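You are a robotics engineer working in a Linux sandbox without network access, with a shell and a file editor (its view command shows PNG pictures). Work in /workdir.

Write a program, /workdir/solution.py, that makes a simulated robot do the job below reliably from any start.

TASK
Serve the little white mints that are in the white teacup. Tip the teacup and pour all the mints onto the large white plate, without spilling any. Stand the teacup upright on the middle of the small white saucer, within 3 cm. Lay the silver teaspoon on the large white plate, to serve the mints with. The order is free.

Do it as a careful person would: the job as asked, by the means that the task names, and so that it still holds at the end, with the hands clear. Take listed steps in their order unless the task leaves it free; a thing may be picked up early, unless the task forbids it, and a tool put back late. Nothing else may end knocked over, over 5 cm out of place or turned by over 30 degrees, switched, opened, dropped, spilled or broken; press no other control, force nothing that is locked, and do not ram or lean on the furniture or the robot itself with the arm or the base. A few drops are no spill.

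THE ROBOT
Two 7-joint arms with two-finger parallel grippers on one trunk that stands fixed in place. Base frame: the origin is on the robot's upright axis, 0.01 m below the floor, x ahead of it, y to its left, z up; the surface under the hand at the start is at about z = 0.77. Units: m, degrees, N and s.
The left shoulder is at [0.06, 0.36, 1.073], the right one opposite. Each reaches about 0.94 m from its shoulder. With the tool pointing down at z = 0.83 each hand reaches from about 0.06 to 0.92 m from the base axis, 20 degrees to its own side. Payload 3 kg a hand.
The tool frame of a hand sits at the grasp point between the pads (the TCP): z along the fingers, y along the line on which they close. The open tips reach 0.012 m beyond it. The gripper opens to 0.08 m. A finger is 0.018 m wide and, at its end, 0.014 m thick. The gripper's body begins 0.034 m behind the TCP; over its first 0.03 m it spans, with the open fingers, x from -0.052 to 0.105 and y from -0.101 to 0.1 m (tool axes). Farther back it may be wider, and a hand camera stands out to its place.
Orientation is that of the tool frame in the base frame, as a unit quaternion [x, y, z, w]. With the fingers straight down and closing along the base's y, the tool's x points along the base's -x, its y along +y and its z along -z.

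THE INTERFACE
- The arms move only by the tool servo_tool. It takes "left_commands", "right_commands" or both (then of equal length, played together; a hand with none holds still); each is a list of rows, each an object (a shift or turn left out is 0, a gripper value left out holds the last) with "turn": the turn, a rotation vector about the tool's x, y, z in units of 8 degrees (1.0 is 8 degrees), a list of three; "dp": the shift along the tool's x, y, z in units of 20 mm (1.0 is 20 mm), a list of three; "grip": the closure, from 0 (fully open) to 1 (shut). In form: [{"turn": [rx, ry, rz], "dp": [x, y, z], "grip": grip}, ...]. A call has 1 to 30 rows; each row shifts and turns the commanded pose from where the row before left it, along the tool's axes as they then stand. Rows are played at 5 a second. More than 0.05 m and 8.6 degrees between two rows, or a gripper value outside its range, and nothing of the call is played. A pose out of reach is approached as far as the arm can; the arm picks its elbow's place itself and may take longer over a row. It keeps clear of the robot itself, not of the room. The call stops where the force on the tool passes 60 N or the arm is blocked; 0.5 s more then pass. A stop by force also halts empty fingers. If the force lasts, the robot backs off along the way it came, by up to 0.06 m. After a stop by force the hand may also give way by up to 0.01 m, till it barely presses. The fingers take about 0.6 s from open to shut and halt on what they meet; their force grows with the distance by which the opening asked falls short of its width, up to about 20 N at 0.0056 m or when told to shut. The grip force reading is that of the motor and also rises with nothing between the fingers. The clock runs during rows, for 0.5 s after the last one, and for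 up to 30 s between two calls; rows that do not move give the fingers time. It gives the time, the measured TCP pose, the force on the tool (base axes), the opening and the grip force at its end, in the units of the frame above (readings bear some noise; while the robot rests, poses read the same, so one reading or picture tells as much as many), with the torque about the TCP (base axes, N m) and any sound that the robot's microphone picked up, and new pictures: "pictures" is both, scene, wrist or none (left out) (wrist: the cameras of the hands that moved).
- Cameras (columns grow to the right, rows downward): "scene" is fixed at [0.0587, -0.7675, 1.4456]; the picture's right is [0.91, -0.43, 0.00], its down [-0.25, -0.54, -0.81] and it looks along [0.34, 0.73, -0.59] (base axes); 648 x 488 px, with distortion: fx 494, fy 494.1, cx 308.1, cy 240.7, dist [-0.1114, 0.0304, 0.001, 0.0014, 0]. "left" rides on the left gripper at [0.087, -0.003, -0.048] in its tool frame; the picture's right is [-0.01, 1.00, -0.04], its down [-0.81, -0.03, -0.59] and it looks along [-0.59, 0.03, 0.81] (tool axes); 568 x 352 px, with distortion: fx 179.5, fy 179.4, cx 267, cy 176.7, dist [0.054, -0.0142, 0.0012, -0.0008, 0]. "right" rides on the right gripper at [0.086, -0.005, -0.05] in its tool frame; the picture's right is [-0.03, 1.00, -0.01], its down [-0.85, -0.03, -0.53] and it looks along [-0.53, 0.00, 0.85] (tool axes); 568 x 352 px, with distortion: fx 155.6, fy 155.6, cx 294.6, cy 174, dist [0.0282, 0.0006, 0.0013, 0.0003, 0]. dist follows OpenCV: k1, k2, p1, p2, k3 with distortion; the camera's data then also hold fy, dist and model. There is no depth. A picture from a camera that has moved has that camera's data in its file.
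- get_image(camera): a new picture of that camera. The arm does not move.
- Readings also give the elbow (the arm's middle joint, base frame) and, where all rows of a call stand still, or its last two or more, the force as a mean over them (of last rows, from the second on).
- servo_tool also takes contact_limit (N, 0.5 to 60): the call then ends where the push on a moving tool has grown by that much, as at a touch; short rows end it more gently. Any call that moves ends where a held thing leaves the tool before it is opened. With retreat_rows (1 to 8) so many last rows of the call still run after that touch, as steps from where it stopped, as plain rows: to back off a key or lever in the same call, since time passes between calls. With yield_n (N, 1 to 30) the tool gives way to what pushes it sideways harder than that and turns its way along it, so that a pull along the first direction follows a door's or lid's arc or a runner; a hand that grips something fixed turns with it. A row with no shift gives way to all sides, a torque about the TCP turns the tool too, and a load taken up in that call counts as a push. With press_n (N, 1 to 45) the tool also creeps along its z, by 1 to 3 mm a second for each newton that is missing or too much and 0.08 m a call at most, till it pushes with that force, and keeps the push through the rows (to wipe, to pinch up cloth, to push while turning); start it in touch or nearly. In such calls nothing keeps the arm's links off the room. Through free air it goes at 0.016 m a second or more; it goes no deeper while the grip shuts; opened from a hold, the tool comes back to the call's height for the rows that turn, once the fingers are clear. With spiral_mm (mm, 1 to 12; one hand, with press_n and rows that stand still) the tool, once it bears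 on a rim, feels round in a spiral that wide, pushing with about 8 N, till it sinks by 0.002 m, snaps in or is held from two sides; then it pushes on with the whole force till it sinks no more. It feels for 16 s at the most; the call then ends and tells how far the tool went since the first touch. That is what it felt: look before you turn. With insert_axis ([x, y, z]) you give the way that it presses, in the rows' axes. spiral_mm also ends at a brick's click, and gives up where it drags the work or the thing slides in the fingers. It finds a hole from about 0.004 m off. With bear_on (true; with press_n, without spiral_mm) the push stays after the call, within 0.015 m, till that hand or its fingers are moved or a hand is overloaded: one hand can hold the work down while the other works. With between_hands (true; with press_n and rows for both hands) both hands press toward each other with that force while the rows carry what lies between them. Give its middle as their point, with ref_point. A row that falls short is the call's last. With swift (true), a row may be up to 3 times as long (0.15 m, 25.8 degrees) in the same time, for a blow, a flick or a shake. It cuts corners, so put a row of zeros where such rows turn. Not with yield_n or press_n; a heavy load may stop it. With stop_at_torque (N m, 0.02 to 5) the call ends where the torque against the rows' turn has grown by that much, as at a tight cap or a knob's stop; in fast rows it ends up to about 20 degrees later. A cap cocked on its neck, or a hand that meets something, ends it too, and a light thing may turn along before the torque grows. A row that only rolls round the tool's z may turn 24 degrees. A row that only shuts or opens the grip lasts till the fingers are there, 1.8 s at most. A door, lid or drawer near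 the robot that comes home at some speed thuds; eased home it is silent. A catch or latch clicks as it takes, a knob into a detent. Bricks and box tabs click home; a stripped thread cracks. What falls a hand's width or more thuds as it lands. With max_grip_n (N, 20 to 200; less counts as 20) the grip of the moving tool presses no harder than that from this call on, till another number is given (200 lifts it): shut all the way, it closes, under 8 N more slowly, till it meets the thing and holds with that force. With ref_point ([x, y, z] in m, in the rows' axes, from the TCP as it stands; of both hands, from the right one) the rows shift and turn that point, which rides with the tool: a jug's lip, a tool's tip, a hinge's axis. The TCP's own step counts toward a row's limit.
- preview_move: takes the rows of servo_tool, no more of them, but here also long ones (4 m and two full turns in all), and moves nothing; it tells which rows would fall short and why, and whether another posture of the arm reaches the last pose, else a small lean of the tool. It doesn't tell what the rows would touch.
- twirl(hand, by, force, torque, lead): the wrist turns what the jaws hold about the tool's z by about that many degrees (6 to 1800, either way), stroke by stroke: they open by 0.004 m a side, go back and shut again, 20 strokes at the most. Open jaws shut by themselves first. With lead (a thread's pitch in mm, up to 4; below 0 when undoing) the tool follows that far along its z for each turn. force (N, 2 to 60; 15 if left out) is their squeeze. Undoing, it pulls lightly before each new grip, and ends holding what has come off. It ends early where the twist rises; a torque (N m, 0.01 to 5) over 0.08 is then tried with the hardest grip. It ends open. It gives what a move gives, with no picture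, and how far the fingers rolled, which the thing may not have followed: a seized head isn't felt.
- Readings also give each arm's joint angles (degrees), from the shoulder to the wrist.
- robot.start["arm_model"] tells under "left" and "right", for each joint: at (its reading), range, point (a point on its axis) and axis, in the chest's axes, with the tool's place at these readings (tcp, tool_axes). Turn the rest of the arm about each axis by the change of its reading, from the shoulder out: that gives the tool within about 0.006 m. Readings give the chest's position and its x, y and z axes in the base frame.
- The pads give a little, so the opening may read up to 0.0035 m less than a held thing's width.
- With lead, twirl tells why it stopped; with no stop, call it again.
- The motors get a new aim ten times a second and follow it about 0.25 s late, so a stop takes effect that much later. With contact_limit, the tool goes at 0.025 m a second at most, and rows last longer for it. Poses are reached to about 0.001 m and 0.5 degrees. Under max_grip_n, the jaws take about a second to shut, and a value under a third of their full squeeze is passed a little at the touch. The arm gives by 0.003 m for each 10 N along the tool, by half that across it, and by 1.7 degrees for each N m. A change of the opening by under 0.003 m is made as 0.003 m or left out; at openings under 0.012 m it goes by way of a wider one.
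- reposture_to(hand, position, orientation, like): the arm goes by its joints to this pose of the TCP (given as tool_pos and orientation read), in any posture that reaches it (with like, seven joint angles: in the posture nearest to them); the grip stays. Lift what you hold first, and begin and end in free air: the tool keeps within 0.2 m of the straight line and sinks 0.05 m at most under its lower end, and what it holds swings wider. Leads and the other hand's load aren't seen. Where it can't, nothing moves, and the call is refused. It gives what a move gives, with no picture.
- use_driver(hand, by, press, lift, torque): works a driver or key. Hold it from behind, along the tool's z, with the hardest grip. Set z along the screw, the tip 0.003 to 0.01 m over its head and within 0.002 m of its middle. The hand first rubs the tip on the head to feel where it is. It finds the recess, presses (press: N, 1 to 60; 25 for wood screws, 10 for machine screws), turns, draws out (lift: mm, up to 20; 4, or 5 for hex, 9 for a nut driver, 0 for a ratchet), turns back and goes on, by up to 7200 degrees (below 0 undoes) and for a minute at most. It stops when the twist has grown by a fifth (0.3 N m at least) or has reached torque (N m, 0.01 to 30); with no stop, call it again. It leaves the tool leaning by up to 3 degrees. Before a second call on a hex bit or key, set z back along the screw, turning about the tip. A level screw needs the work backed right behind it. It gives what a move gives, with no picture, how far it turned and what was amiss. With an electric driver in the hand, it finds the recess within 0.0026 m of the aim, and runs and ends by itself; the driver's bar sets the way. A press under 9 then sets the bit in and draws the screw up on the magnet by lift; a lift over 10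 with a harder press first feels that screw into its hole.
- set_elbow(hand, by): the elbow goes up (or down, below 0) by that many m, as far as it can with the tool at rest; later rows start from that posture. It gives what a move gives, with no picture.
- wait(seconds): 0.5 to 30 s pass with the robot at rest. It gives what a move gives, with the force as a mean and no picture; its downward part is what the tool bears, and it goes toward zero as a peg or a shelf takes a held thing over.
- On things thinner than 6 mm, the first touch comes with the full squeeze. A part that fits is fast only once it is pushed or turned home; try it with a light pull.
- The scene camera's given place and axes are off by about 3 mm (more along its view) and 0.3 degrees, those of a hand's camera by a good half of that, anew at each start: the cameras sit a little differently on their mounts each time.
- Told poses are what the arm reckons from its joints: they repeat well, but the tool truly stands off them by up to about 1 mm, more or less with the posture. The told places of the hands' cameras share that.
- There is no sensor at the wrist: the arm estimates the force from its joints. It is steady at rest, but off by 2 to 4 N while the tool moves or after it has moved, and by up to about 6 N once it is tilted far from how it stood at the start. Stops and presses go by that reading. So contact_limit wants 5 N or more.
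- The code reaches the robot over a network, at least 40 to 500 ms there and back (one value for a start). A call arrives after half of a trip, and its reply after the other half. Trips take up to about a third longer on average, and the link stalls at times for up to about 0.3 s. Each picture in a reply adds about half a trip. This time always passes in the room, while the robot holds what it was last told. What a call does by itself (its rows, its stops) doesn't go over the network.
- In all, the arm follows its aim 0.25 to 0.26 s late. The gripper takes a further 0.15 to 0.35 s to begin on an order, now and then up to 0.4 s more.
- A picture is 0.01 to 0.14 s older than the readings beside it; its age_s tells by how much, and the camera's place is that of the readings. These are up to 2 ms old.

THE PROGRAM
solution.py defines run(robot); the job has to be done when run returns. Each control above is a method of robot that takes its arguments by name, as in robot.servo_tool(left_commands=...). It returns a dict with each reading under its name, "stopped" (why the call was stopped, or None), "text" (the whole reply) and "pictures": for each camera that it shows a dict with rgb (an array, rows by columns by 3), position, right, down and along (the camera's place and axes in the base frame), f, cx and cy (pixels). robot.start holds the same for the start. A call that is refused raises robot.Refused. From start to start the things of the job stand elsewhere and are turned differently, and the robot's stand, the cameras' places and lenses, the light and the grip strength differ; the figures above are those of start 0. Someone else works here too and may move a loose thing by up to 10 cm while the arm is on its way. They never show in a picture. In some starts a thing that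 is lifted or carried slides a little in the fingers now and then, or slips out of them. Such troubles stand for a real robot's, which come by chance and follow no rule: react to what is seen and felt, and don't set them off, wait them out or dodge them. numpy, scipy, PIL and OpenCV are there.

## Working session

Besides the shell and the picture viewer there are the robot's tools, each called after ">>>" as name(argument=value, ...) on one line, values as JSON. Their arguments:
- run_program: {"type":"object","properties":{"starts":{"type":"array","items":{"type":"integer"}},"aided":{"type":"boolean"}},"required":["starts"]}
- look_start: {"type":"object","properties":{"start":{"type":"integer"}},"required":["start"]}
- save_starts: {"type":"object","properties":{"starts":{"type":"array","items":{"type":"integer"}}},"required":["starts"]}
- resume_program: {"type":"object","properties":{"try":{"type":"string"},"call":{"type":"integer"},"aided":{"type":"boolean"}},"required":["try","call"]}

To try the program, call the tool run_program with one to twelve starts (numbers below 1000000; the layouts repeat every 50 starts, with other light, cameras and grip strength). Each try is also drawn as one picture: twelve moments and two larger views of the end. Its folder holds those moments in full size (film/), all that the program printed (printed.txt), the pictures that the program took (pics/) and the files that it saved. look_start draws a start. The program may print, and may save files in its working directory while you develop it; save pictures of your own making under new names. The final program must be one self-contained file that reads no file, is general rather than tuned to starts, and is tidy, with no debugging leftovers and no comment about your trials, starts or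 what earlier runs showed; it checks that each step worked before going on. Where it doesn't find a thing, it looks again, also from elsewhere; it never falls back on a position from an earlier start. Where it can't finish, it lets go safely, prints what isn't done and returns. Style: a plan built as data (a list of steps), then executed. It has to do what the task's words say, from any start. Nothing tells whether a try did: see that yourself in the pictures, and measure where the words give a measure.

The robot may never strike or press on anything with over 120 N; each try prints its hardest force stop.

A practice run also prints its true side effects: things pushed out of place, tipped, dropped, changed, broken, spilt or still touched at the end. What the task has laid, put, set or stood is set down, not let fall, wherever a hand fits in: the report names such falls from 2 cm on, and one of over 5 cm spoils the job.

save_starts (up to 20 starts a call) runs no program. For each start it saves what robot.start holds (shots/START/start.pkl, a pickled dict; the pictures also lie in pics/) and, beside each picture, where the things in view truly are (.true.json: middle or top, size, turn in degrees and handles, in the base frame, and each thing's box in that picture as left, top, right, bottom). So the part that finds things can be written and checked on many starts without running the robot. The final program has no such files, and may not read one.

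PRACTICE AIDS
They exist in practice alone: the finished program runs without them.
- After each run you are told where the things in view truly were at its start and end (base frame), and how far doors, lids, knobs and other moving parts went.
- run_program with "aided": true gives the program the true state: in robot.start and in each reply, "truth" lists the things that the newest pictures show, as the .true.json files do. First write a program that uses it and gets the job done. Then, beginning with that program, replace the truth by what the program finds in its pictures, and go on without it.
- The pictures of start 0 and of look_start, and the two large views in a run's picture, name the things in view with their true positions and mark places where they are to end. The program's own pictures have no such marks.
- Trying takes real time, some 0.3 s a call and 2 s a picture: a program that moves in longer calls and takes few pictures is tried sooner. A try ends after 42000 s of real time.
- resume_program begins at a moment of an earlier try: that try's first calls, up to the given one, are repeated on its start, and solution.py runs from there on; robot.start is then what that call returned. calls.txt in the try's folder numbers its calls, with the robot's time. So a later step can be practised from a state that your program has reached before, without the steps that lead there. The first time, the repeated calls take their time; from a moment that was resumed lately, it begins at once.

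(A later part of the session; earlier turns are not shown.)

```bash
cd /workdir && cat build.sh && wc -l src/* && cat src/p1_geometry.py src/p2_arm.py src/p3_vision.py
```

```text
#!/bin/sh
# usage: ./build.sh [tail.py]
cd /workdir; cat src/p*.py > dev/sol.py; cat src/p*.py $1 > solution.py
   97 src/p1_geometry.py
  126 src/p2_arm.py
  144 src/p3_vision.py
  153 src/p4_things.py
   78 src/p5_rig.py
   90 src/p6_room.py
  135 src/p7_choices.py
  179 src/p8_job.py
 1002 total
"""Serve the mints: pour them from the teacup onto the plate, stand the cup on the
saucer and lay the teaspoon on the plate.

Poses are 4 x 4 matrices in the base frame; lengths are in m and angles in degrees.
"""
import itertools
from collections import namedtuple

import cv2
import numpy as np
from numpy.linalg import inv, norm
from scipy import ndimage, optimize
from scipy.spatial.transform import Rotation


# ---------------------------------------------------------------- geometry

def unit(v):
    return v / np.maximum(norm(v, axis=-1, keepdims=True), 1e-9)


def dot(a, b):
    return (a * b).sum(-1)


def wrap(angle):
    return (angle + 180) % 360 - 180


def heading(angle):
    """Level unit vector(s) at this bearing."""
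    a = np.radians(angle)
    return np.stack([np.cos(a), np.sin(a), np.zeros_like(a)], -1)


def bearing(v):
    return np.degrees(np.arctan2(v[..., 1], v[..., 0]))


def gap(a, b):
    """Distance between places as seen from above."""
    return norm(np.asarray(a)[..., :2] - np.asarray(b)[..., :2], axis=-1)


def shift(x=0.0, y=0.0, z=0.0):
    pose = np.eye(4)
    pose[:3, 3] = x, y, z
    return pose


def turn(axis, angle):
    i, j = {"x": (1, 2), "y": (2, 0), "z": (0, 1)}[axis]
    c, s, _ = heading(angle)
    pose = np.eye(4)
    pose[[i, i, j, j], [i, j, i, j]] = c, -s, s, c
    return pose


def pose_of(place, rotation):
    pose = shift(*place)
    pose[:3, :3] = rotation.as_matrix()
    return pose


def at_height(pose, z):
    return shift(z=z - pose[2, 3]) @ pose


def raised(poses, *rises):
    """Each pose at several heights above itself."""
    return np.stack([shift(z=rise) @ poses for rise in rises], -3)


def carried(poses, points):
    """Where points that ride with a pose (or with each of many poses) lie."""
    return points @ np.swapaxes(poses[..., :3, :3], -1, -2) + poses[..., None, :3, 3]


def angle_between(a, b):
    return np.degrees(Rotation.from_matrix(a[:3, :3].T @ b[:3, :3]).magnitude())


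def box(xs, ys, zs, spacing=1.0):
    """Points on the faces of a box."""
    ticks = [np.linspace(a, b, int(np.ceil(abs(b - a) / spacing)) + 1) for a, b in (xs, ys, zs)]
    points = np.stack(np.meshgrid(*ticks, indexing="ij"), -1)
    outer = np.ones(points.shape[:3], bool)
    outer[1:-1, 1:-1, 1:-1] = False
    return points[outer]


def lathe(profile, count=24):
    """Points on circles about z, one circle for each (radius, z)."""
    around = heading(np.arange(count) * 360 / count)
    return np.vstack([around * radius + [0, 0, z] for radius, z in profile])


# ---------------------------------------------------------------- the arm and its hand

HANDS = ("left", "right")
DOWN = turn("y", 180)
UPPER_ARM, FOREARM, ELBOW_OFFSET, WRIST_OFFSET, TOOL_LENGTH = 0.316, 0.384, 0.0825, 0.088, 0.207
FULL_OPENING, FINGERTIP, FOREARM_RADIUS = 0.08, 0.012, 0.06

HAND_BODY = np.vstack([
    box((-0.019, 0.019), (-0.102, 0.102), (-0.06, -0.034), 0.013),
    box((-0.027, 0.027), (-0.102, 0.102), (-0.11, -0.075), 0.03),
    box((-0.054, -0.03), (-0.018, 0.018), (-0.08, -0.041), 0.02),      # block on the back
    box((-0.03, 0.03), (0.05, 0.095), (-0.15, -0.11), 0.03),           # tab on the wrist
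    lathe([(0.045, -z) for z in np.arange(0.105, 0.3, 0.032)], 12),    # wrist
])
CAMERA_BODY = box((-0.016, 0.016), (-0.014, 0.014), (-0.028, 0.0), 0.016)


def finger_blocks(opening):
    """Corners of the pad and of the shank of both fingers."""
    y = opening / 2
    pad = box((-0.01, 0.01), (y, y + 0.014), (-0.007, FINGERTIP))
    shank = np.vstack([box((-0.011, 0.011), (y + 0.002, y + 0.015), (-0.004, -0.004)),
                       box((-0.013, 0.013), (y + 0.005, y + 0.029), (-0.035, -0.035))])
    return [block * [1, side, 1] for side in (1, -1) for block in (pad, shank)]


class Arm:
    """The kinematics of one arm with its elbow on top, and the shape of its hand."""

    def __init__(self, name, start, tool, picture):
        model = start["arm_model"][name]
        self.name = name
        self.inward = -1 if name == "left" else 1
        self.shoulder = np.add(start["chest position"], model["point"][0])
        self.other_shoulder = self.shoulder * [1, -1, 1]
        self.limits = np.array(model["range"], float)
        camera = shift(*picture["position"])
        camera[:3, :3] = Rotation.from_matrix(
            np.transpose([picture["right"], picture["down"], picture["along"]])).as_matrix()
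        self.camera = inv(tool) @ camera
        self.body = np.vstack([HAND_BODY, carried(self.camera, CAMERA_BODY)])

    def bearing_to(self, place):
        return bearing(np.asarray(place)[..., :2] - self.shoulder[:2])

    def posture(self, poses):
        """Joint angles for tool poses, and the wrist's place as seen from the shoulder."""
        along = poses[..., :3, 2]
        flange = poses[..., :3, 3] - TOOL_LENGTH * along - self.shoulder
        upper, fore = np.hypot(UPPER_ARM, ELBOW_OFFSET), np.hypot(FOREARM, ELBOW_OFFSET)
        wrist = flange - WRIST_OFFSET * heading(bearing(flange))
        for _ in range(16):
            span = norm(wrist, axis=-1)
            rise = np.arcsin(wrist[..., 2] / span)
            at_wrist = np.arccos(np.clip((span**2 + fore**2 - upper**2) / (2 * span * fore), -1, 1))
            pitch = rise - at_wrist - np.arctan2(ELBOW_OFFSET, FOREARM)
            forearm = heading(bearing(wrist)) * np.cos(pitch)[..., None]
            forearm[..., 2] = np.sin(pitch)
            offset = unit(forearm - along * dot(forearm, along)[..., None])
            wrist = (wrist + flange - WRIST_OFFSET * offset) / 2
        at_shoulder = np.arccos(np.clip((span**2 + upper**2 - fore**2) / (2 * span * upper), -1, 1))
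        lift = rise + at_shoulder + np.arctan2(ELBOW_OFFSET, UPPER_ARM)
        elbow_axis, wrist_axis = heading(bearing(wrist) + 90), unit(np.cross(forearm, along))

        def twist(a, b, axis):
            return self.inward * np.degrees(np.arctan2(dot(np.cross(a, b), axis), dot(a, b)))

        middle = self.limits[6].mean()
        joints = [self.inward * bearing(wrist), 90 - np.degrees(lift), np.zeros_like(span),
                  np.degrees(lift - pitch), twist(elbow_axis, wrist_axis, forearm),
                  np.degrees(np.arccos(np.clip(dot(forearm, along), -1, 1))),
                  wrap(twist(wrist_axis, poses[..., :3, 1], along) - middle) + middle]
        return np.stack(joints, -1), wrist

    def ease(self, poses):
        """About how many degrees each pose keeps from a joint's stop, a straight wrist, a folded
        or stretched elbow and the other arm's shoulder; below 0 it is out of the arm's range."""
        joints, wrist = self.posture(poses)
        stops = np.minimum(joints - self.limits[:, 0], self.limits[:, 1] - joints).min(-1) - 8
        stretch = (0.708 - norm(wrist, axis=-1)) * 500
        apart = (gap(poses[..., :3, 3] - 0.28 * poses[..., :3, 2], self.other_shoulder) - 0.2) * 300
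        return np.min([stops, stretch, apart, 159 - joints[..., 3], joints[..., 5] - 10], 0)

    def forearm(self, poses):
        """The middles of balls that cover the wrist and the forearm."""
        joints, wrist = self.posture(poses)
        pitch = np.radians(90 - joints[..., 1] - joints[..., 3])[..., None]
        along = heading(bearing(wrist)) * np.cos(pitch) + [0, 0, 1] * np.sin(pitch)
        return np.stack([self.shoulder + wrist - back * along + aside * heading(bearing(wrist) + 90)
                         for back in (0, 0.07, 0.14) for aside in (-0.05, 0, 0.05)], -2)

    def unwind(self, pose):
        """A pose as place, yaw and lean, with the yaw counted as the last joint has to turn."""
        along = pose[:3, 2]
        lean = unit(np.cross([0, 0, -1], along)) * np.arccos(np.clip(-along[2], -1, 1))
        yaw = bearing(Rotation.from_rotvec(-lean).apply(pose[:3, 1])) - 90
        joints, _ = self.posture(pose)
        by_joints = self.inward * (joints[0] - joints[6])
        yaw = by_joints + wrap(yaw - by_joints)
        return np.r_[pose[:3, 3], yaw, np.degrees(lean @ turn("z", yaw)[:3, :3])]

    def route(self, stations, step=0.035, swing=7.5):
        """Poses in small steps from the first station through all the others."""
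        marks = [self.unwind(pose) for pose in stations]
        poses = []
        for a, b in zip(marks, marks[1:]):
            count = max(norm((b - a)[:3]) / step, norm((b - a)[3:]) / swing, 1)
            for mark in np.linspace(a, b, int(np.ceil(count)) + 1)[1:]:
                lean = pose_of((0, 0, 0), Rotation.from_rotvec(mark[4:], degrees=True))
                poses.append(shift(*mark[:3]) @ turn("z", mark[3]) @ lean @ DOWN)
        return np.array(poses)

    def looking_from(self, eye):
        """The tool pose that has the camera look down from this place, or from the nearest
        one in reach. Far out, the hand is turned round so that the camera leads."""
        wanted = max(gap(eye, self.shoulder), 0.3)
        yaw, tilts = (90, (-10, -20, -30, 0)) if wanted > 0.6 else (-90, (5, 12, 20, 28))
        for distance in np.arange(wanted, 0.29, -0.01):
            for tilt in tilts:
                pose = (shift(*self.shoulder[:2], eye[2]) @ turn("z", self.bearing_to(eye)) @ shift(distance)
                        @ turn("y", -tilt) @ turn("z", yaw) @ DOWN @ inv(self.camera))
                if self.ease(pose) > 12:
                    return pose
        return pose


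# ---------------------------------------------------------------- pictures

def blur(image, sigma):
    return cv2.GaussianBlur(image, (0, 0), sigma)


def doubled(angle):
    """A direction (in radians) as a vector that is the same for both of its senses."""
    return np.stack([np.cos(2 * angle), np.sin(2 * angle)], -1).astype(np.float32)


class Grid:
    """A level raster; rows run along x and columns along y."""

    def __init__(self, low, high, step=0.002):
        self.low, self.step = np.array(low[:2], float), step
        self.shape = tuple(int(n) for n in np.ceil((np.array(high[:2]) - self.low) / step))
        self.places = self.low + np.moveaxis(np.indices(self.shape), 0, -1) * step

    @classmethod
    def around(cls, place, reach, step=0.002):
        return cls(np.array(place[:2]) - reach, np.array(place[:2]) + reach, step)

    def peaks(self, score, apart, least):
        """The places and scores of the local bests, the best one first."""
        tops = (score == ndimage.maximum_filter(score, int(2 * apart / self.step))) & (score > least)
        return [(self.places[tops][i], score[tops][i]) for i in np.argsort(-score[tops])]


class View:
    """A picture freed of its distortion, with its edges; the hand itself is masked out."""

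    ZOOM = 1.5

    def __init__(self, picture, tool=None, opening=FULL_OPENING):
        self.eye = np.array(picture["position"], float)
        self.axes = np.array([picture["right"], picture["down"], picture["along"]], float)
        lens = np.array([[picture["f"], 0, picture["cx"]],
                         [0, picture.get("fy", picture["f"]), picture["cy"]], [0, 0, 1]])
        self.lens = np.diag([self.ZOOM, self.ZOOM, 1]) @ lens
        rows, columns = picture["rgb"].shape[:2]
        u, v = cv2.initUndistortRectifyMap(
            lens, np.array(picture.get("dist", [0] * 5), float), None, self.lens,
            (int(columns * self.ZOOM), int(rows * self.ZOOM)), cv2.CV_32FC1)
        self.rgb = cv2.remap(np.ascontiguousarray(picture["rgb"], np.uint8), u, v, cv2.INTER_CUBIC,
                             borderMode=cv2.BORDER_REPLICATE)
        self.valid = ((u > 1) & (v > 1) & (u < columns - 2) & (v < rows - 2)).astype(np.uint8)
        if tool is not None:
            for block in finger_blocks(opening) + [box((-0.022, 0.022), (-0.105, 0.105), (-0.05, -0.032))]:
                outline = cv2.convexHull(self.project(carried(tool, block)).astype(np.int32))
                cv2.fillConvexPoly(self.valid, outline, 0)
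        self.edges, self.level_edges = self.find_edges()

    def find_edges(self):
        """Thin edges of brightness or colour: with their directions in the picture, and with
        those they would have as level lines. A third layer says how much each pixel counts."""
        light = np.log(self.rgb + np.float32(20))
        grey = light.mean(2)
        layers = np.dstack([blur(grey, 1.0), 1.4 * blur(light[..., 0] - light[..., 2], 1.6),
                            2 * blur(light[..., 1] - grey, 1.6)])
        du, dv = cv2.Sobel(layers, cv2.CV_32F, 1, 0) / 8, cv2.Sobel(layers, cv2.CV_32F, 0, 1) / 8
        a, b = (du * du - dv * dv).sum(2), (2 * du * dv).sum(2)
        slope, angle = np.sqrt(np.hypot(a, b)), np.arctan2(b, a) / 2
        du, dv = np.cos(angle), np.sin(angle)
        v, u = np.indices(grey.shape, np.float32)
        beside = np.maximum(*(cv2.remap(slope, u + k * du, v + k * dv, cv2.INTER_LINEAR) for k in (-1, 1)))
        grain = max(3.5 * np.median(slope), 0.008)
        strength = ((slope >= beside) * self.valid * slope**2 / (slope**2 + grain**2))[..., None]
        x, y = (u - self.lens[0, 2]) / self.lens[0, 0], (v - self.lens[1, 2]) / self.lens[1, 1]
        across = np.radians(bearing(np.dstack([du, dv, -du * x - dv * y]) @ self.axes))
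        weight = self.valid * self.steepness(np.dstack([x, y, np.ones_like(x)]) @ self.axes)
        level = 2.8 * blur(strength * doubled(across), 1.2) * weight[..., None]
        return (np.dstack([2.8 * blur(strength * doubled(angle), 1.2), self.valid]).astype(np.float32),
                np.dstack([level, weight]).astype(np.float32))

    @staticmethod
    def steepness(rays):
        """Rays from above count in full, grazing ones hardly."""
        return np.clip((-unit(rays)[..., 2] - 0.5) / 0.35, 0.02, 1)

    def project(self, points):
        seen = (points - self.eye) @ (self.lens @ self.axes).T
        return np.where(seen[..., 2:] > 0.005, seen[..., :2] / np.maximum(seen[..., 2:], 0.005), -99)

    def sample(self, image, points):
        pixels = self.project(points).astype(np.float32).reshape(-1, points.shape[-2], 2)
        return cv2.remap(image, pixels, None, cv2.INTER_LINEAR).reshape(*points.shape[:-1], -1)

    def onto(self, image, grid, z):
        """The image as it would lie on a level plane."""
        corner = np.r_[grid.low, z] - self.eye
        mapping = self.lens @ self.axes @ np.c_[[0, grid.step, 0], [grid.step, 0, 0], corner]
        return cv2.warpPerspective(image, mapping, grid.shape[::-1],
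                                   flags=cv2.INTER_LINEAR | cv2.WARP_INVERSE_MAP)


def level_edges(views, grid, z, doubt=1.0):
    """The edges on which the views agree for a level plane. `doubt` damps what few views see."""
    total = sum(view.onto(view.level_edges, grid, z) for view in views)
    return total[..., :2] / (total[..., 2:] + doubt)


def ring(radius, z=0.0, count=72):
    """An outline is a pair: points, and points a little further along it."""
    angles = np.arange(count) * 360 / count
    return np.array([radius * heading(angles + ahead) + [0, 0, z] for ahead in (0, 0.5)])


def line(a, b, count):
    points = np.linspace(a, b, count)
    return np.array([points, points + 0.01 * np.subtract(b, a)])


def correlate(edges, grid, outline):
    """How well a level outline matches the edges, for each place of its origin."""
    half = int(np.abs(outline[0, :, :2]).max() / grid.step) + 4
    kernel = np.zeros((2 * half + 1, 2 * half + 1, 2), np.float32)
    cells = np.round(outline[0, :, :2] / grid.step).astype(int) + half
    np.add.at(kernel, tuple(cells.T), -doubled(np.radians(bearing(outline[1] - outline[0]))) / len(cells))
    kernel = blur(kernel, 0.6)
    return sum(cv2.filter2D(edges[..., k], -1, kernel[..., k], borderType=cv2.BORDER_CONSTANT) for k in (0, 1))


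def support(views, outline, from_above=True):
    """How well the views' edges bear out an outline in space: about 0 if not, up to 1."""
    agreed = counted = 0
    for view in views:
        pixels = view.project(outline)
        found = view.sample(view.edges, outline[0])
        weight = view.steepness(outline[0] - view.eye) if from_above else 1
        agreed -= np.sum(weight * dot(found[:, :2], doubled(np.radians(bearing(pixels[1] - pixels[0])))))
        counted += np.sum(weight * found[:, 2])
    return agreed / max(counted, outline.shape[1] / 2)


def refine(score, guess, steps):
    """The values near a guess with the best score, and that score."""
    guess, steps = np.array(guess, float), np.array(steps)
    best = optimize.minimize(
        lambda k: -score(*(guess + k * steps)), np.zeros(len(steps)), method="Nelder-Mead",
        options={"initial_simplex": np.eye(len(steps) + 1)[:, 1:], "xatol": 0.05, "fatol": 1e-3})
    return guess + best.x * steps, -best.fun
```

```bash
cd /workdir && cat src/p4_things.py src/p5_rig.py src/p6_room.py
```

```text
# ---------------------------------------------------------------- the things on the table

TABLE = Grid((0.16, -0.74), (1.08, 0.62))
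TABLE_HEIGHTS = np.arange(0.735, 0.795, 0.003)

# Round things: the circles (radius, height) by which each is known, and its solid shape.
ROUND_THINGS = {
    "plate": ([(0.1, 0.019)], [(0.1, 0.02)]),
    "saucer": ([(0.0745, 0.019)], [(0.075, 0.02)]),
    "cup": ([(0.0415, 0.062), (0.0415, 0.062), (0.0415, 0.033)], [(0.043, 0.062)]),
    "mug": ([(0.037, 0.093), (0.037, 0.093), (0.037, 0.002)], [(0.04, 0.096)]),
    "tumbler": ([(0.0385, 0.09), (0.0385, 0.09), (0.0355, 0.002)], [(0.04, 0.094)]),
    "timer": ([(0.028, 0.006), (0.0175, 0.021), (0.0265, 0.116)], [(0.029, 0.13)]),
    "sugar bowl": ([(0.046, 0.03), (0.0385, 0.066), (0.0085, 0.087)],
                   [(0.045, 0.052), (0.04, 0.07), (0.028, 0.08), (0.01, 0.095)]),
    "teapot": ([(0.0715, 0.052), (0.061, 0.099), (0.043, 0.114)],
               [(0.071, 0.085), (0.06, 0.11), (0.044, 0.13), (0.012, 0.15)]),
}
SIZES = (0.95, 0.975, 1.0, 1.025, 1.05)
DISHES = ("plate", "saucer")
CUP_PROFILE = [(0.021, 0.0), (0.031, 0.012), (0.037, 0.022), (0.0405, 0.034), (0.043, 0.062)]
CUP_RADIUS, CUP_HEIGHT = CUP_PROFILE[-1]
CUP_HANDLE = np.array([(0.047, 0, 0.054), (0.056, 0, 0.054), (0.065, 0, 0.045), (0.065, 0, 0.032),
                       (0.053, 0, 0.023)])
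PLATE_FLOOR, DISH_RIM = 0.007, 0.02

# The spoon lies along x with its bowl ahead. Stem: (x, half width, height).
SPOON_STEM = np.array([(-0.069, 0.0035, 0.003), (-0.04, 0.004, 0.005), (0.018, 0.0022, 0.013)])
SPOON_BOWL = ring(1.0, count=40) * [0.023, 0.0145, 0] + [0.046, 0, 0.012]
SPOON_SIDES = np.hstack([line(a * [1, side, 1], b * [1, side, 1], int((b - a)[0] / 0.003))
                         for a, b in zip(SPOON_STEM, SPOON_STEM[1:]) for side in (1, -1)])


class Scan:
    """What a set of views shows on one part of the table."""

    def __init__(self, views, grid, table, doubt=1.0):
        self.views, self.grid, self.table, self.doubt = views, grid, table, doubt
        self.layers = {}

    def edges(self, height):
        if height not in self.layers:
            self.layers[height] = level_edges(self.views, self.grid, self.table + height, self.doubt)
        return self.layers[height]

    def match(self, kind, size=1.0):
        return np.mean([correlate(self.edges(z), self.grid, ring(radius * size, count=200))
                        for radius, z in ROUND_THINGS[kind][0]], 0)

    def round_things(self):
        """(kind, place, size, score) of the round things, the clearest first."""
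        guesses = []
        for kind, size in itertools.product(ROUND_THINGS, SIZES):
            score = self.match(kind, size) * (1 - 3 * abs(size - 1))
            least = 0.1 if kind == "teapot" else 0.14
            guesses += [(kind, place, size, value) for place, value in self.grid.peaks(score, 0.03, least)]
        found = []
        for kind, place, size, score in sorted(guesses, key=lambda guess: -guess[3]):
            if all(gap(place, other[1]) > 0.85 * (radius_of(kind) + radius_of(other[0]))
                   or "cup" in (kind, other[0]) and {kind, other[0]} & {"plate", "saucer"} for other in found):
                found.append((kind, place, size, score))
        return found

    def spoon(self):
        """The pose of the likeliest spoon, and its score."""
        edges = self.edges(0.008)
        busy = blur(norm(edges, axis=-1), 2)
        beyond = np.hstack([line((-0.11, side, 0), (-0.08, side, 0), 12) for side in (0.0035, -0.0035)])
        yaws, scores = np.arange(0, 360, 4), []
        for yaw in yaws:
            stem, bowl, tail = (np.maximum(correlate(edges, self.grid, carried(turn("z", yaw), outline)), 0)
                                for outline in (SPOON_SIDES, SPOON_BOWL, beyond))
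            flanks = sum(np.roll(busy, -np.round(point[:2] / self.grid.step).astype(int), (0, 1))
                         for point in carried(turn("z", yaw), box((-0.05, -0.01), (-0.017, 0.017), (0, 0))))
            scores.append(np.sqrt(stem * bowl) - tail / 4 - flanks / 8)
        yaw, row, column = np.unravel_index(np.argmax(scores), np.shape(scores))
        return shift(*self.grid.places[row, column], self.table) @ turn("z", yaws[yaw]), np.max(scores)

    def heights(self):
        """The top of whatever stands on each place, where at least three of the views put
        one of their edges there."""
        levels = np.arange(0, 0.16, 0.004)
        volume = np.array([blur(level_edges(self.views, self.grid, self.table + z, 2.0), 0.7) for z in levels])
        votes = np.zeros(volume.shape[:3], np.uint8)
        for view in self.views:
            v, u = np.nonzero(norm(view.level_edges[..., :2], axis=-1) > 0.3)
            rays = np.c_[u, v, np.ones(len(u))] @ inv(view.lens @ view.axes).T
            places = view.eye[:2] + (rays[:, :2] / rays[:, 2:])[:, None] * (self.table + levels - view.eye[2])[:, None]
            cells = np.round((places - self.grid.low) / self.grid.step).astype(int)
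            inside = ((cells >= 0) & (cells < self.grid.shape)).all((1, 2))
            cells, own = cells[inside], unit(view.level_edges[v[inside], u[inside], :2])
            score = dot(volume[np.arange(len(levels)), cells[..., 0], cells[..., 1]], own[:, None])
            best = score.argmax(1)
            rival = np.where(abs(np.arange(len(levels)) - best[:, None]) > 3, score, 0).max(1)
            sure = np.nonzero(score.max(1) > np.maximum(0.16, 1.25 * rival))[0]
            hits = np.zeros_like(votes)
            hits[(best[sure], *cells[sure, best[sure]].T)] = 1
            votes += ndimage.maximum_filter(hits, (2, 2, 2))
        return ((votes >= 3) * levels[:, None, None].astype(np.float32)).max(0)


def radius_of(kind):
    return ROUND_THINGS[kind][1][0][0]


def fit_rim(views, kind, place, table, size=1.0):
    """The middle of a round thing's foot, its size against the catalogue's, and the score."""
    radius, height = ROUND_THINGS[kind][0][0]
    widths = (-0.0014, 0.0014) if kind == "cup" else (0,)

    def score(x, y, z, r):
        return support(views, np.hstack([ring(r + width, height, 48) for width in widths]) + [x, y, z])

    (x, y, z, r), value = refine(score, (*place[:2], table, radius * size), (0.0015, 0.0015, 0.002, 0.001))
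    return np.array([x, y, z]), r / radius, value


def fit_spoon(views, pose):
    """The spoon's pose, refined, and the score."""
    def placed(x, y, yaw):
        return pose @ shift(x, y) @ turn("z", yaw)

    outline = np.hstack([SPOON_SIDES, SPOON_BOWL])
    best, score = refine(lambda *values: support(views, carried(placed(*values), outline)),
                         (0, 0, 0), (0.002, 0.0015, 2))
    return placed(*best), score


def handle_bearing(views, foot):
    """Which way the cup's handle points."""
    sides = np.hstack([line(a + [0, side, 0], b + [0, side, 0], 5)
                       for a, b in zip(CUP_HANDLE, CUP_HANDLE[1:]) for side in (0.005, -0.005)])
    bearings = np.arange(-180, 180, 2)
    scores = [support(views, carried(shift(*foot) @ turn("z", b), sides)) for b in bearings]
    return bearings[np.argmax(scores)]


def find(kind, scan):
    """The pose of one of the job's things, or None if the scan doesn't show it."""
    if kind == "spoon":
        pose, score = scan.spoon()
        return fit_spoon(scan.views, pose)[0] if score > 0.19 else None
    for place, _ in scan.grid.peaks(np.max([scan.match(kind, size) for size in SIZES], 0), 0.03, 0.22):
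        foot = fit_rim(scan.views, kind, place, scan.table)[0]
        return shift(*foot) @ turn("z", handle_bearing(scan.views, foot) if kind == "cup" else 0)
    return None


def table_height(views):
    """The height at which the rims of the two dishes come out sharpest."""
    return max(TABLE_HEIGHTS, key=lambda z: sum(map(np.max, map(Scan(views, TABLE, z).match, DISHES))))


# ---------------------------------------------------------------- the robot

class Trouble(Exception):
    """A step did not work out."""


class Rig:
    """Moves the hands through absolute poses and takes pictures."""

    def __init__(self, robot):
        self.robot = robot
        self.readings = robot.start
        self.arms = {name: Arm(name, robot.start, self.pose(name), robot.start["pictures"][name])
                     for name in HANDS}

    def pose(self, hand):
        return pose_of(self.readings[hand + "_tool_pos"],
                       Rotation.from_quat(self.readings[hand + "_orientation"]))

    def opening(self, hand):
        return self.readings[hand + "_opening"]

    def is_at(self, hand, pose):
        now = self.pose(hand)
        return norm(now[:3, 3] - pose[:3, 3]) < 0.008 and angle_between(now, pose) < 3

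    def rows(self, hand, poses):
        rows, before = [], self.pose(hand)
        for pose in poses:
            step = inv(before) @ pose
            rows.append({"dp": (step[:3, 3] / 0.02).tolist(),
                         "turn": (Rotation.from_matrix(step[:3, :3]).as_rotvec(degrees=True) / 8).tolist()})
            before = pose
        return rows

    def play(self, rows_by_hand, **options):
        """Plays rows for one or both hands; tells why they were stopped, if they were."""
        count = max(map(len, rows_by_hand.values()))
        for first in range(0, count, 30):
            commands = {hand + "_commands": (rows + [{}] * (count - len(rows)))[first:first + 30]
                        for hand, rows in rows_by_hand.items()}
            self.readings = self.robot.servo_tool(**commands, **options)
            if self.readings["stopped"]:
                break
        return self.readings["stopped"]

    def follow(self, hand, poses, **options):
        """Takes the tool through closely spaced poses and checks that it got there."""
        for first in range(0, len(poses), 30):
            part = poses[first:first + 30]
            reason = self.play({hand: self.rows(hand, part)}, **options)
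            if reason or not self.is_at(hand, part[-1]):
                raise Trouble(reason or f"the {hand} hand fell short of its aim")

    def move(self, hand, *stations, step=0.03, swing=6.5, **options):
        self.follow(hand, self.arms[hand].route([self.pose(hand), *stations], step, swing), **options)

    def lift(self, hand, by, step=0.01):
        self.move(hand, shift(z=by) @ self.pose(hand), step=step)

    def touch_down(self, hand, pose, slack):
        """Lowers the tool until it bears on something, within `slack` of the pose's height."""
        for _ in range(3):
            way = self.arms[hand].route([self.pose(hand), shift(z=-slack) @ pose], step=0.0015)
            if not self.play({hand: self.rows(hand, way)}, contact_limit=6):
                raise Trouble("nothing was felt under the hand")
            if self.pose(hand)[2, 3] < pose[2, 3] + slack:
                return
        raise Trouble("something is in the way under the hand")

    def grip(self, hand, opening):
        self.play({hand: [{"grip": 1 - opening / FULL_OPENING}, {}, {}]})

    def view(self, hand):
        picture = self.robot.get_image(camera=hand)["pictures"][hand]
        return View(picture, self.pose(hand), self.opening(hand))


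# ---------------------------------------------------------------- free space

# The things of the job as upright cylinders (radius, height), and the two that are carried as points.
BULK = {"plate": (0.102, 0.021), "saucer": (0.077, 0.021), "cup": (0.07, 0.063), "spoon": (0.072, 0.015)}
SHAPES = {
    "cup": np.vstack([lathe(CUP_PROFILE), CUP_HANDLE + [0.005, 0, 0]]),
    "spoon": np.vstack([SPOON_SIDES[0, ::3], SPOON_BOWL[0, ::3], [(0.046, 0, 0)]]),
}


def obstacle_heights(scan, round_things, places):
    """The height of what has to stay where it is, for each place of the scan."""
    heights, cells = scan.heights(), scan.grid.places
    heights[heights < 0.014] = 0
    for kind, place, size, _ in round_things:
        if kind not in BULK:
            heights[gap(cells, place) < radius_of(kind) * size + 0.01] = 0
    for kind in (*DISHES, "cup"):
        heights[gap(cells, places[kind][:3, 3]) < BULK[kind][0] + 0.015] = 0
    for point in carried(places["spoon"], SHAPES["spoon"]):
        heights[(gap(cells, point) < 0.015) & (heights < 0.04)] = 0
    patches, _ = ndimage.label(ndimage.binary_dilation(heights > 0, iterations=3))
    heights[np.bincount(patches.ravel(), (heights > 0).ravel())[patches] < 20] = 0
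    for kind, place, size, _ in round_things:
        for radius, top in ROUND_THINGS[kind][1] if kind not in BULK else ():
            heights = np.maximum(heights, top * (gap(cells, place) < radius * size))
    return heights


class Room:
    """Knows where things are, and which poses and paths are in easy reach and clear of them."""

    CELL = np.array([2 * TABLE.step, 2 * TABLE.step, 0.005])

    def __init__(self, table, places, heights):
        self.table, self.places = table, places
        self.origin = np.r_[TABLE.low, table]
        free = np.arange(0.002, 0.25, self.CELL[2]) > heights[::2, ::2, None]
        self.distance = ndimage.distance_transform_edt(free, self.CELL).astype(np.float32) - 0.001

    def clearance(self, points, ignore):
        cells = np.clip(np.rint((points - self.origin) / self.CELL), 0, np.array(self.distance.shape) - 1)
        clear = self.distance[tuple(np.moveaxis(cells.astype(int), -1, 0))]
        for kind in self.places.keys() - set(ignore):
            foot, (radius, height) = self.places[kind][:3, 3], BULK[kind]
            clear = np.minimum(clear, np.maximum(gap(points, foot) - radius, points[..., 2] - foot[2] - height))
        return clear.min(-1)

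    def comfort(self, arm, poses, opening=0.0, load=None, ignore=()):
        """How safely the hand, with the points of its load, can take each pose: 1 with room
        to spare, and below 0 not at all."""
        points = np.vstack([arm.body, *finger_blocks(opening), *([] if load is None else [load])])
        flat = np.reshape(poses, (-1, 4, 4))
        comfort = np.minimum(arm.ease(flat) / 12, 1)
        reached = np.nonzero(comfort > 0)[0]
        for some in np.array_split(reached, len(reached) // 500 + 1):
            placed = carried(flat[some], points)
            clear = np.minimum(self.clearance(placed, ignore),
                               self.clearance(arm.forearm(flat[some]), ignore) - FOREARM_RADIUS)
            above = placed[:, :len(arm.body), 2].min(1) - self.table
            comfort[some] = np.min([comfort[some], (clear - 0.003) / 0.018, (above - 0.005) / 0.004], 0)
        return comfort.reshape(np.shape(poses)[:-2])

    def path(self, arm, start, goal, **carrying):
        """Stations of a clear way between two poses, as low and as direct as can be."""
        direct = arm.route([start, start, goal])
        middle, level = (start[:3, 3] + goal[:3, 3]) / 2, min(start[2, 3], goal[2, 3])
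        detours = [np.zeros(3)] + [far * heading(b) for far in (0.1, 0.2) for b in range(0, 360, 45)]
        choices = sorted(((3 * rise + norm(detour) + abs(share - 0.5) / 10, rise, detour, share)
                          for rise in (0, 0.025, 0.05, 0.08, 0.12, 0.16)
                          for detour in detours for share in (0.5, 0, 1)), key=lambda choice: choice[0])
        utmost = max(self.comfort(arm, [start, goal], **carrying).min(), 0.1)
        best, best_score = None, -np.inf
        for cost, rise, detour, share in choices:
            if utmost - cost <= best_score:
                break
            up, over = (at_height(pose, max(pose[2, 3], level + rise)) for pose in (start, goal))
            via = direct[round(share * (len(direct) - 1))].copy()
            via[:3, 3] = *(middle + detour)[:2], max(up[2, 3], over[2, 3])
            stations = [up, up, via, over, over, goal]
            poses = arm.route([start, *stations], 0.015, 5)
            away = np.array([not np.allclose(pose, start, atol=0.002) for pose in poses])
            comfort = self.comfort(arm, poses[away], **carrying).min(initial=utmost)
            if comfort > 0 and comfort - cost > best_score:
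                best, best_score = stations, comfort - cost
        if best is None:
            raise Trouble(f"the {arm.name} hand has no clear way")
        return best
```

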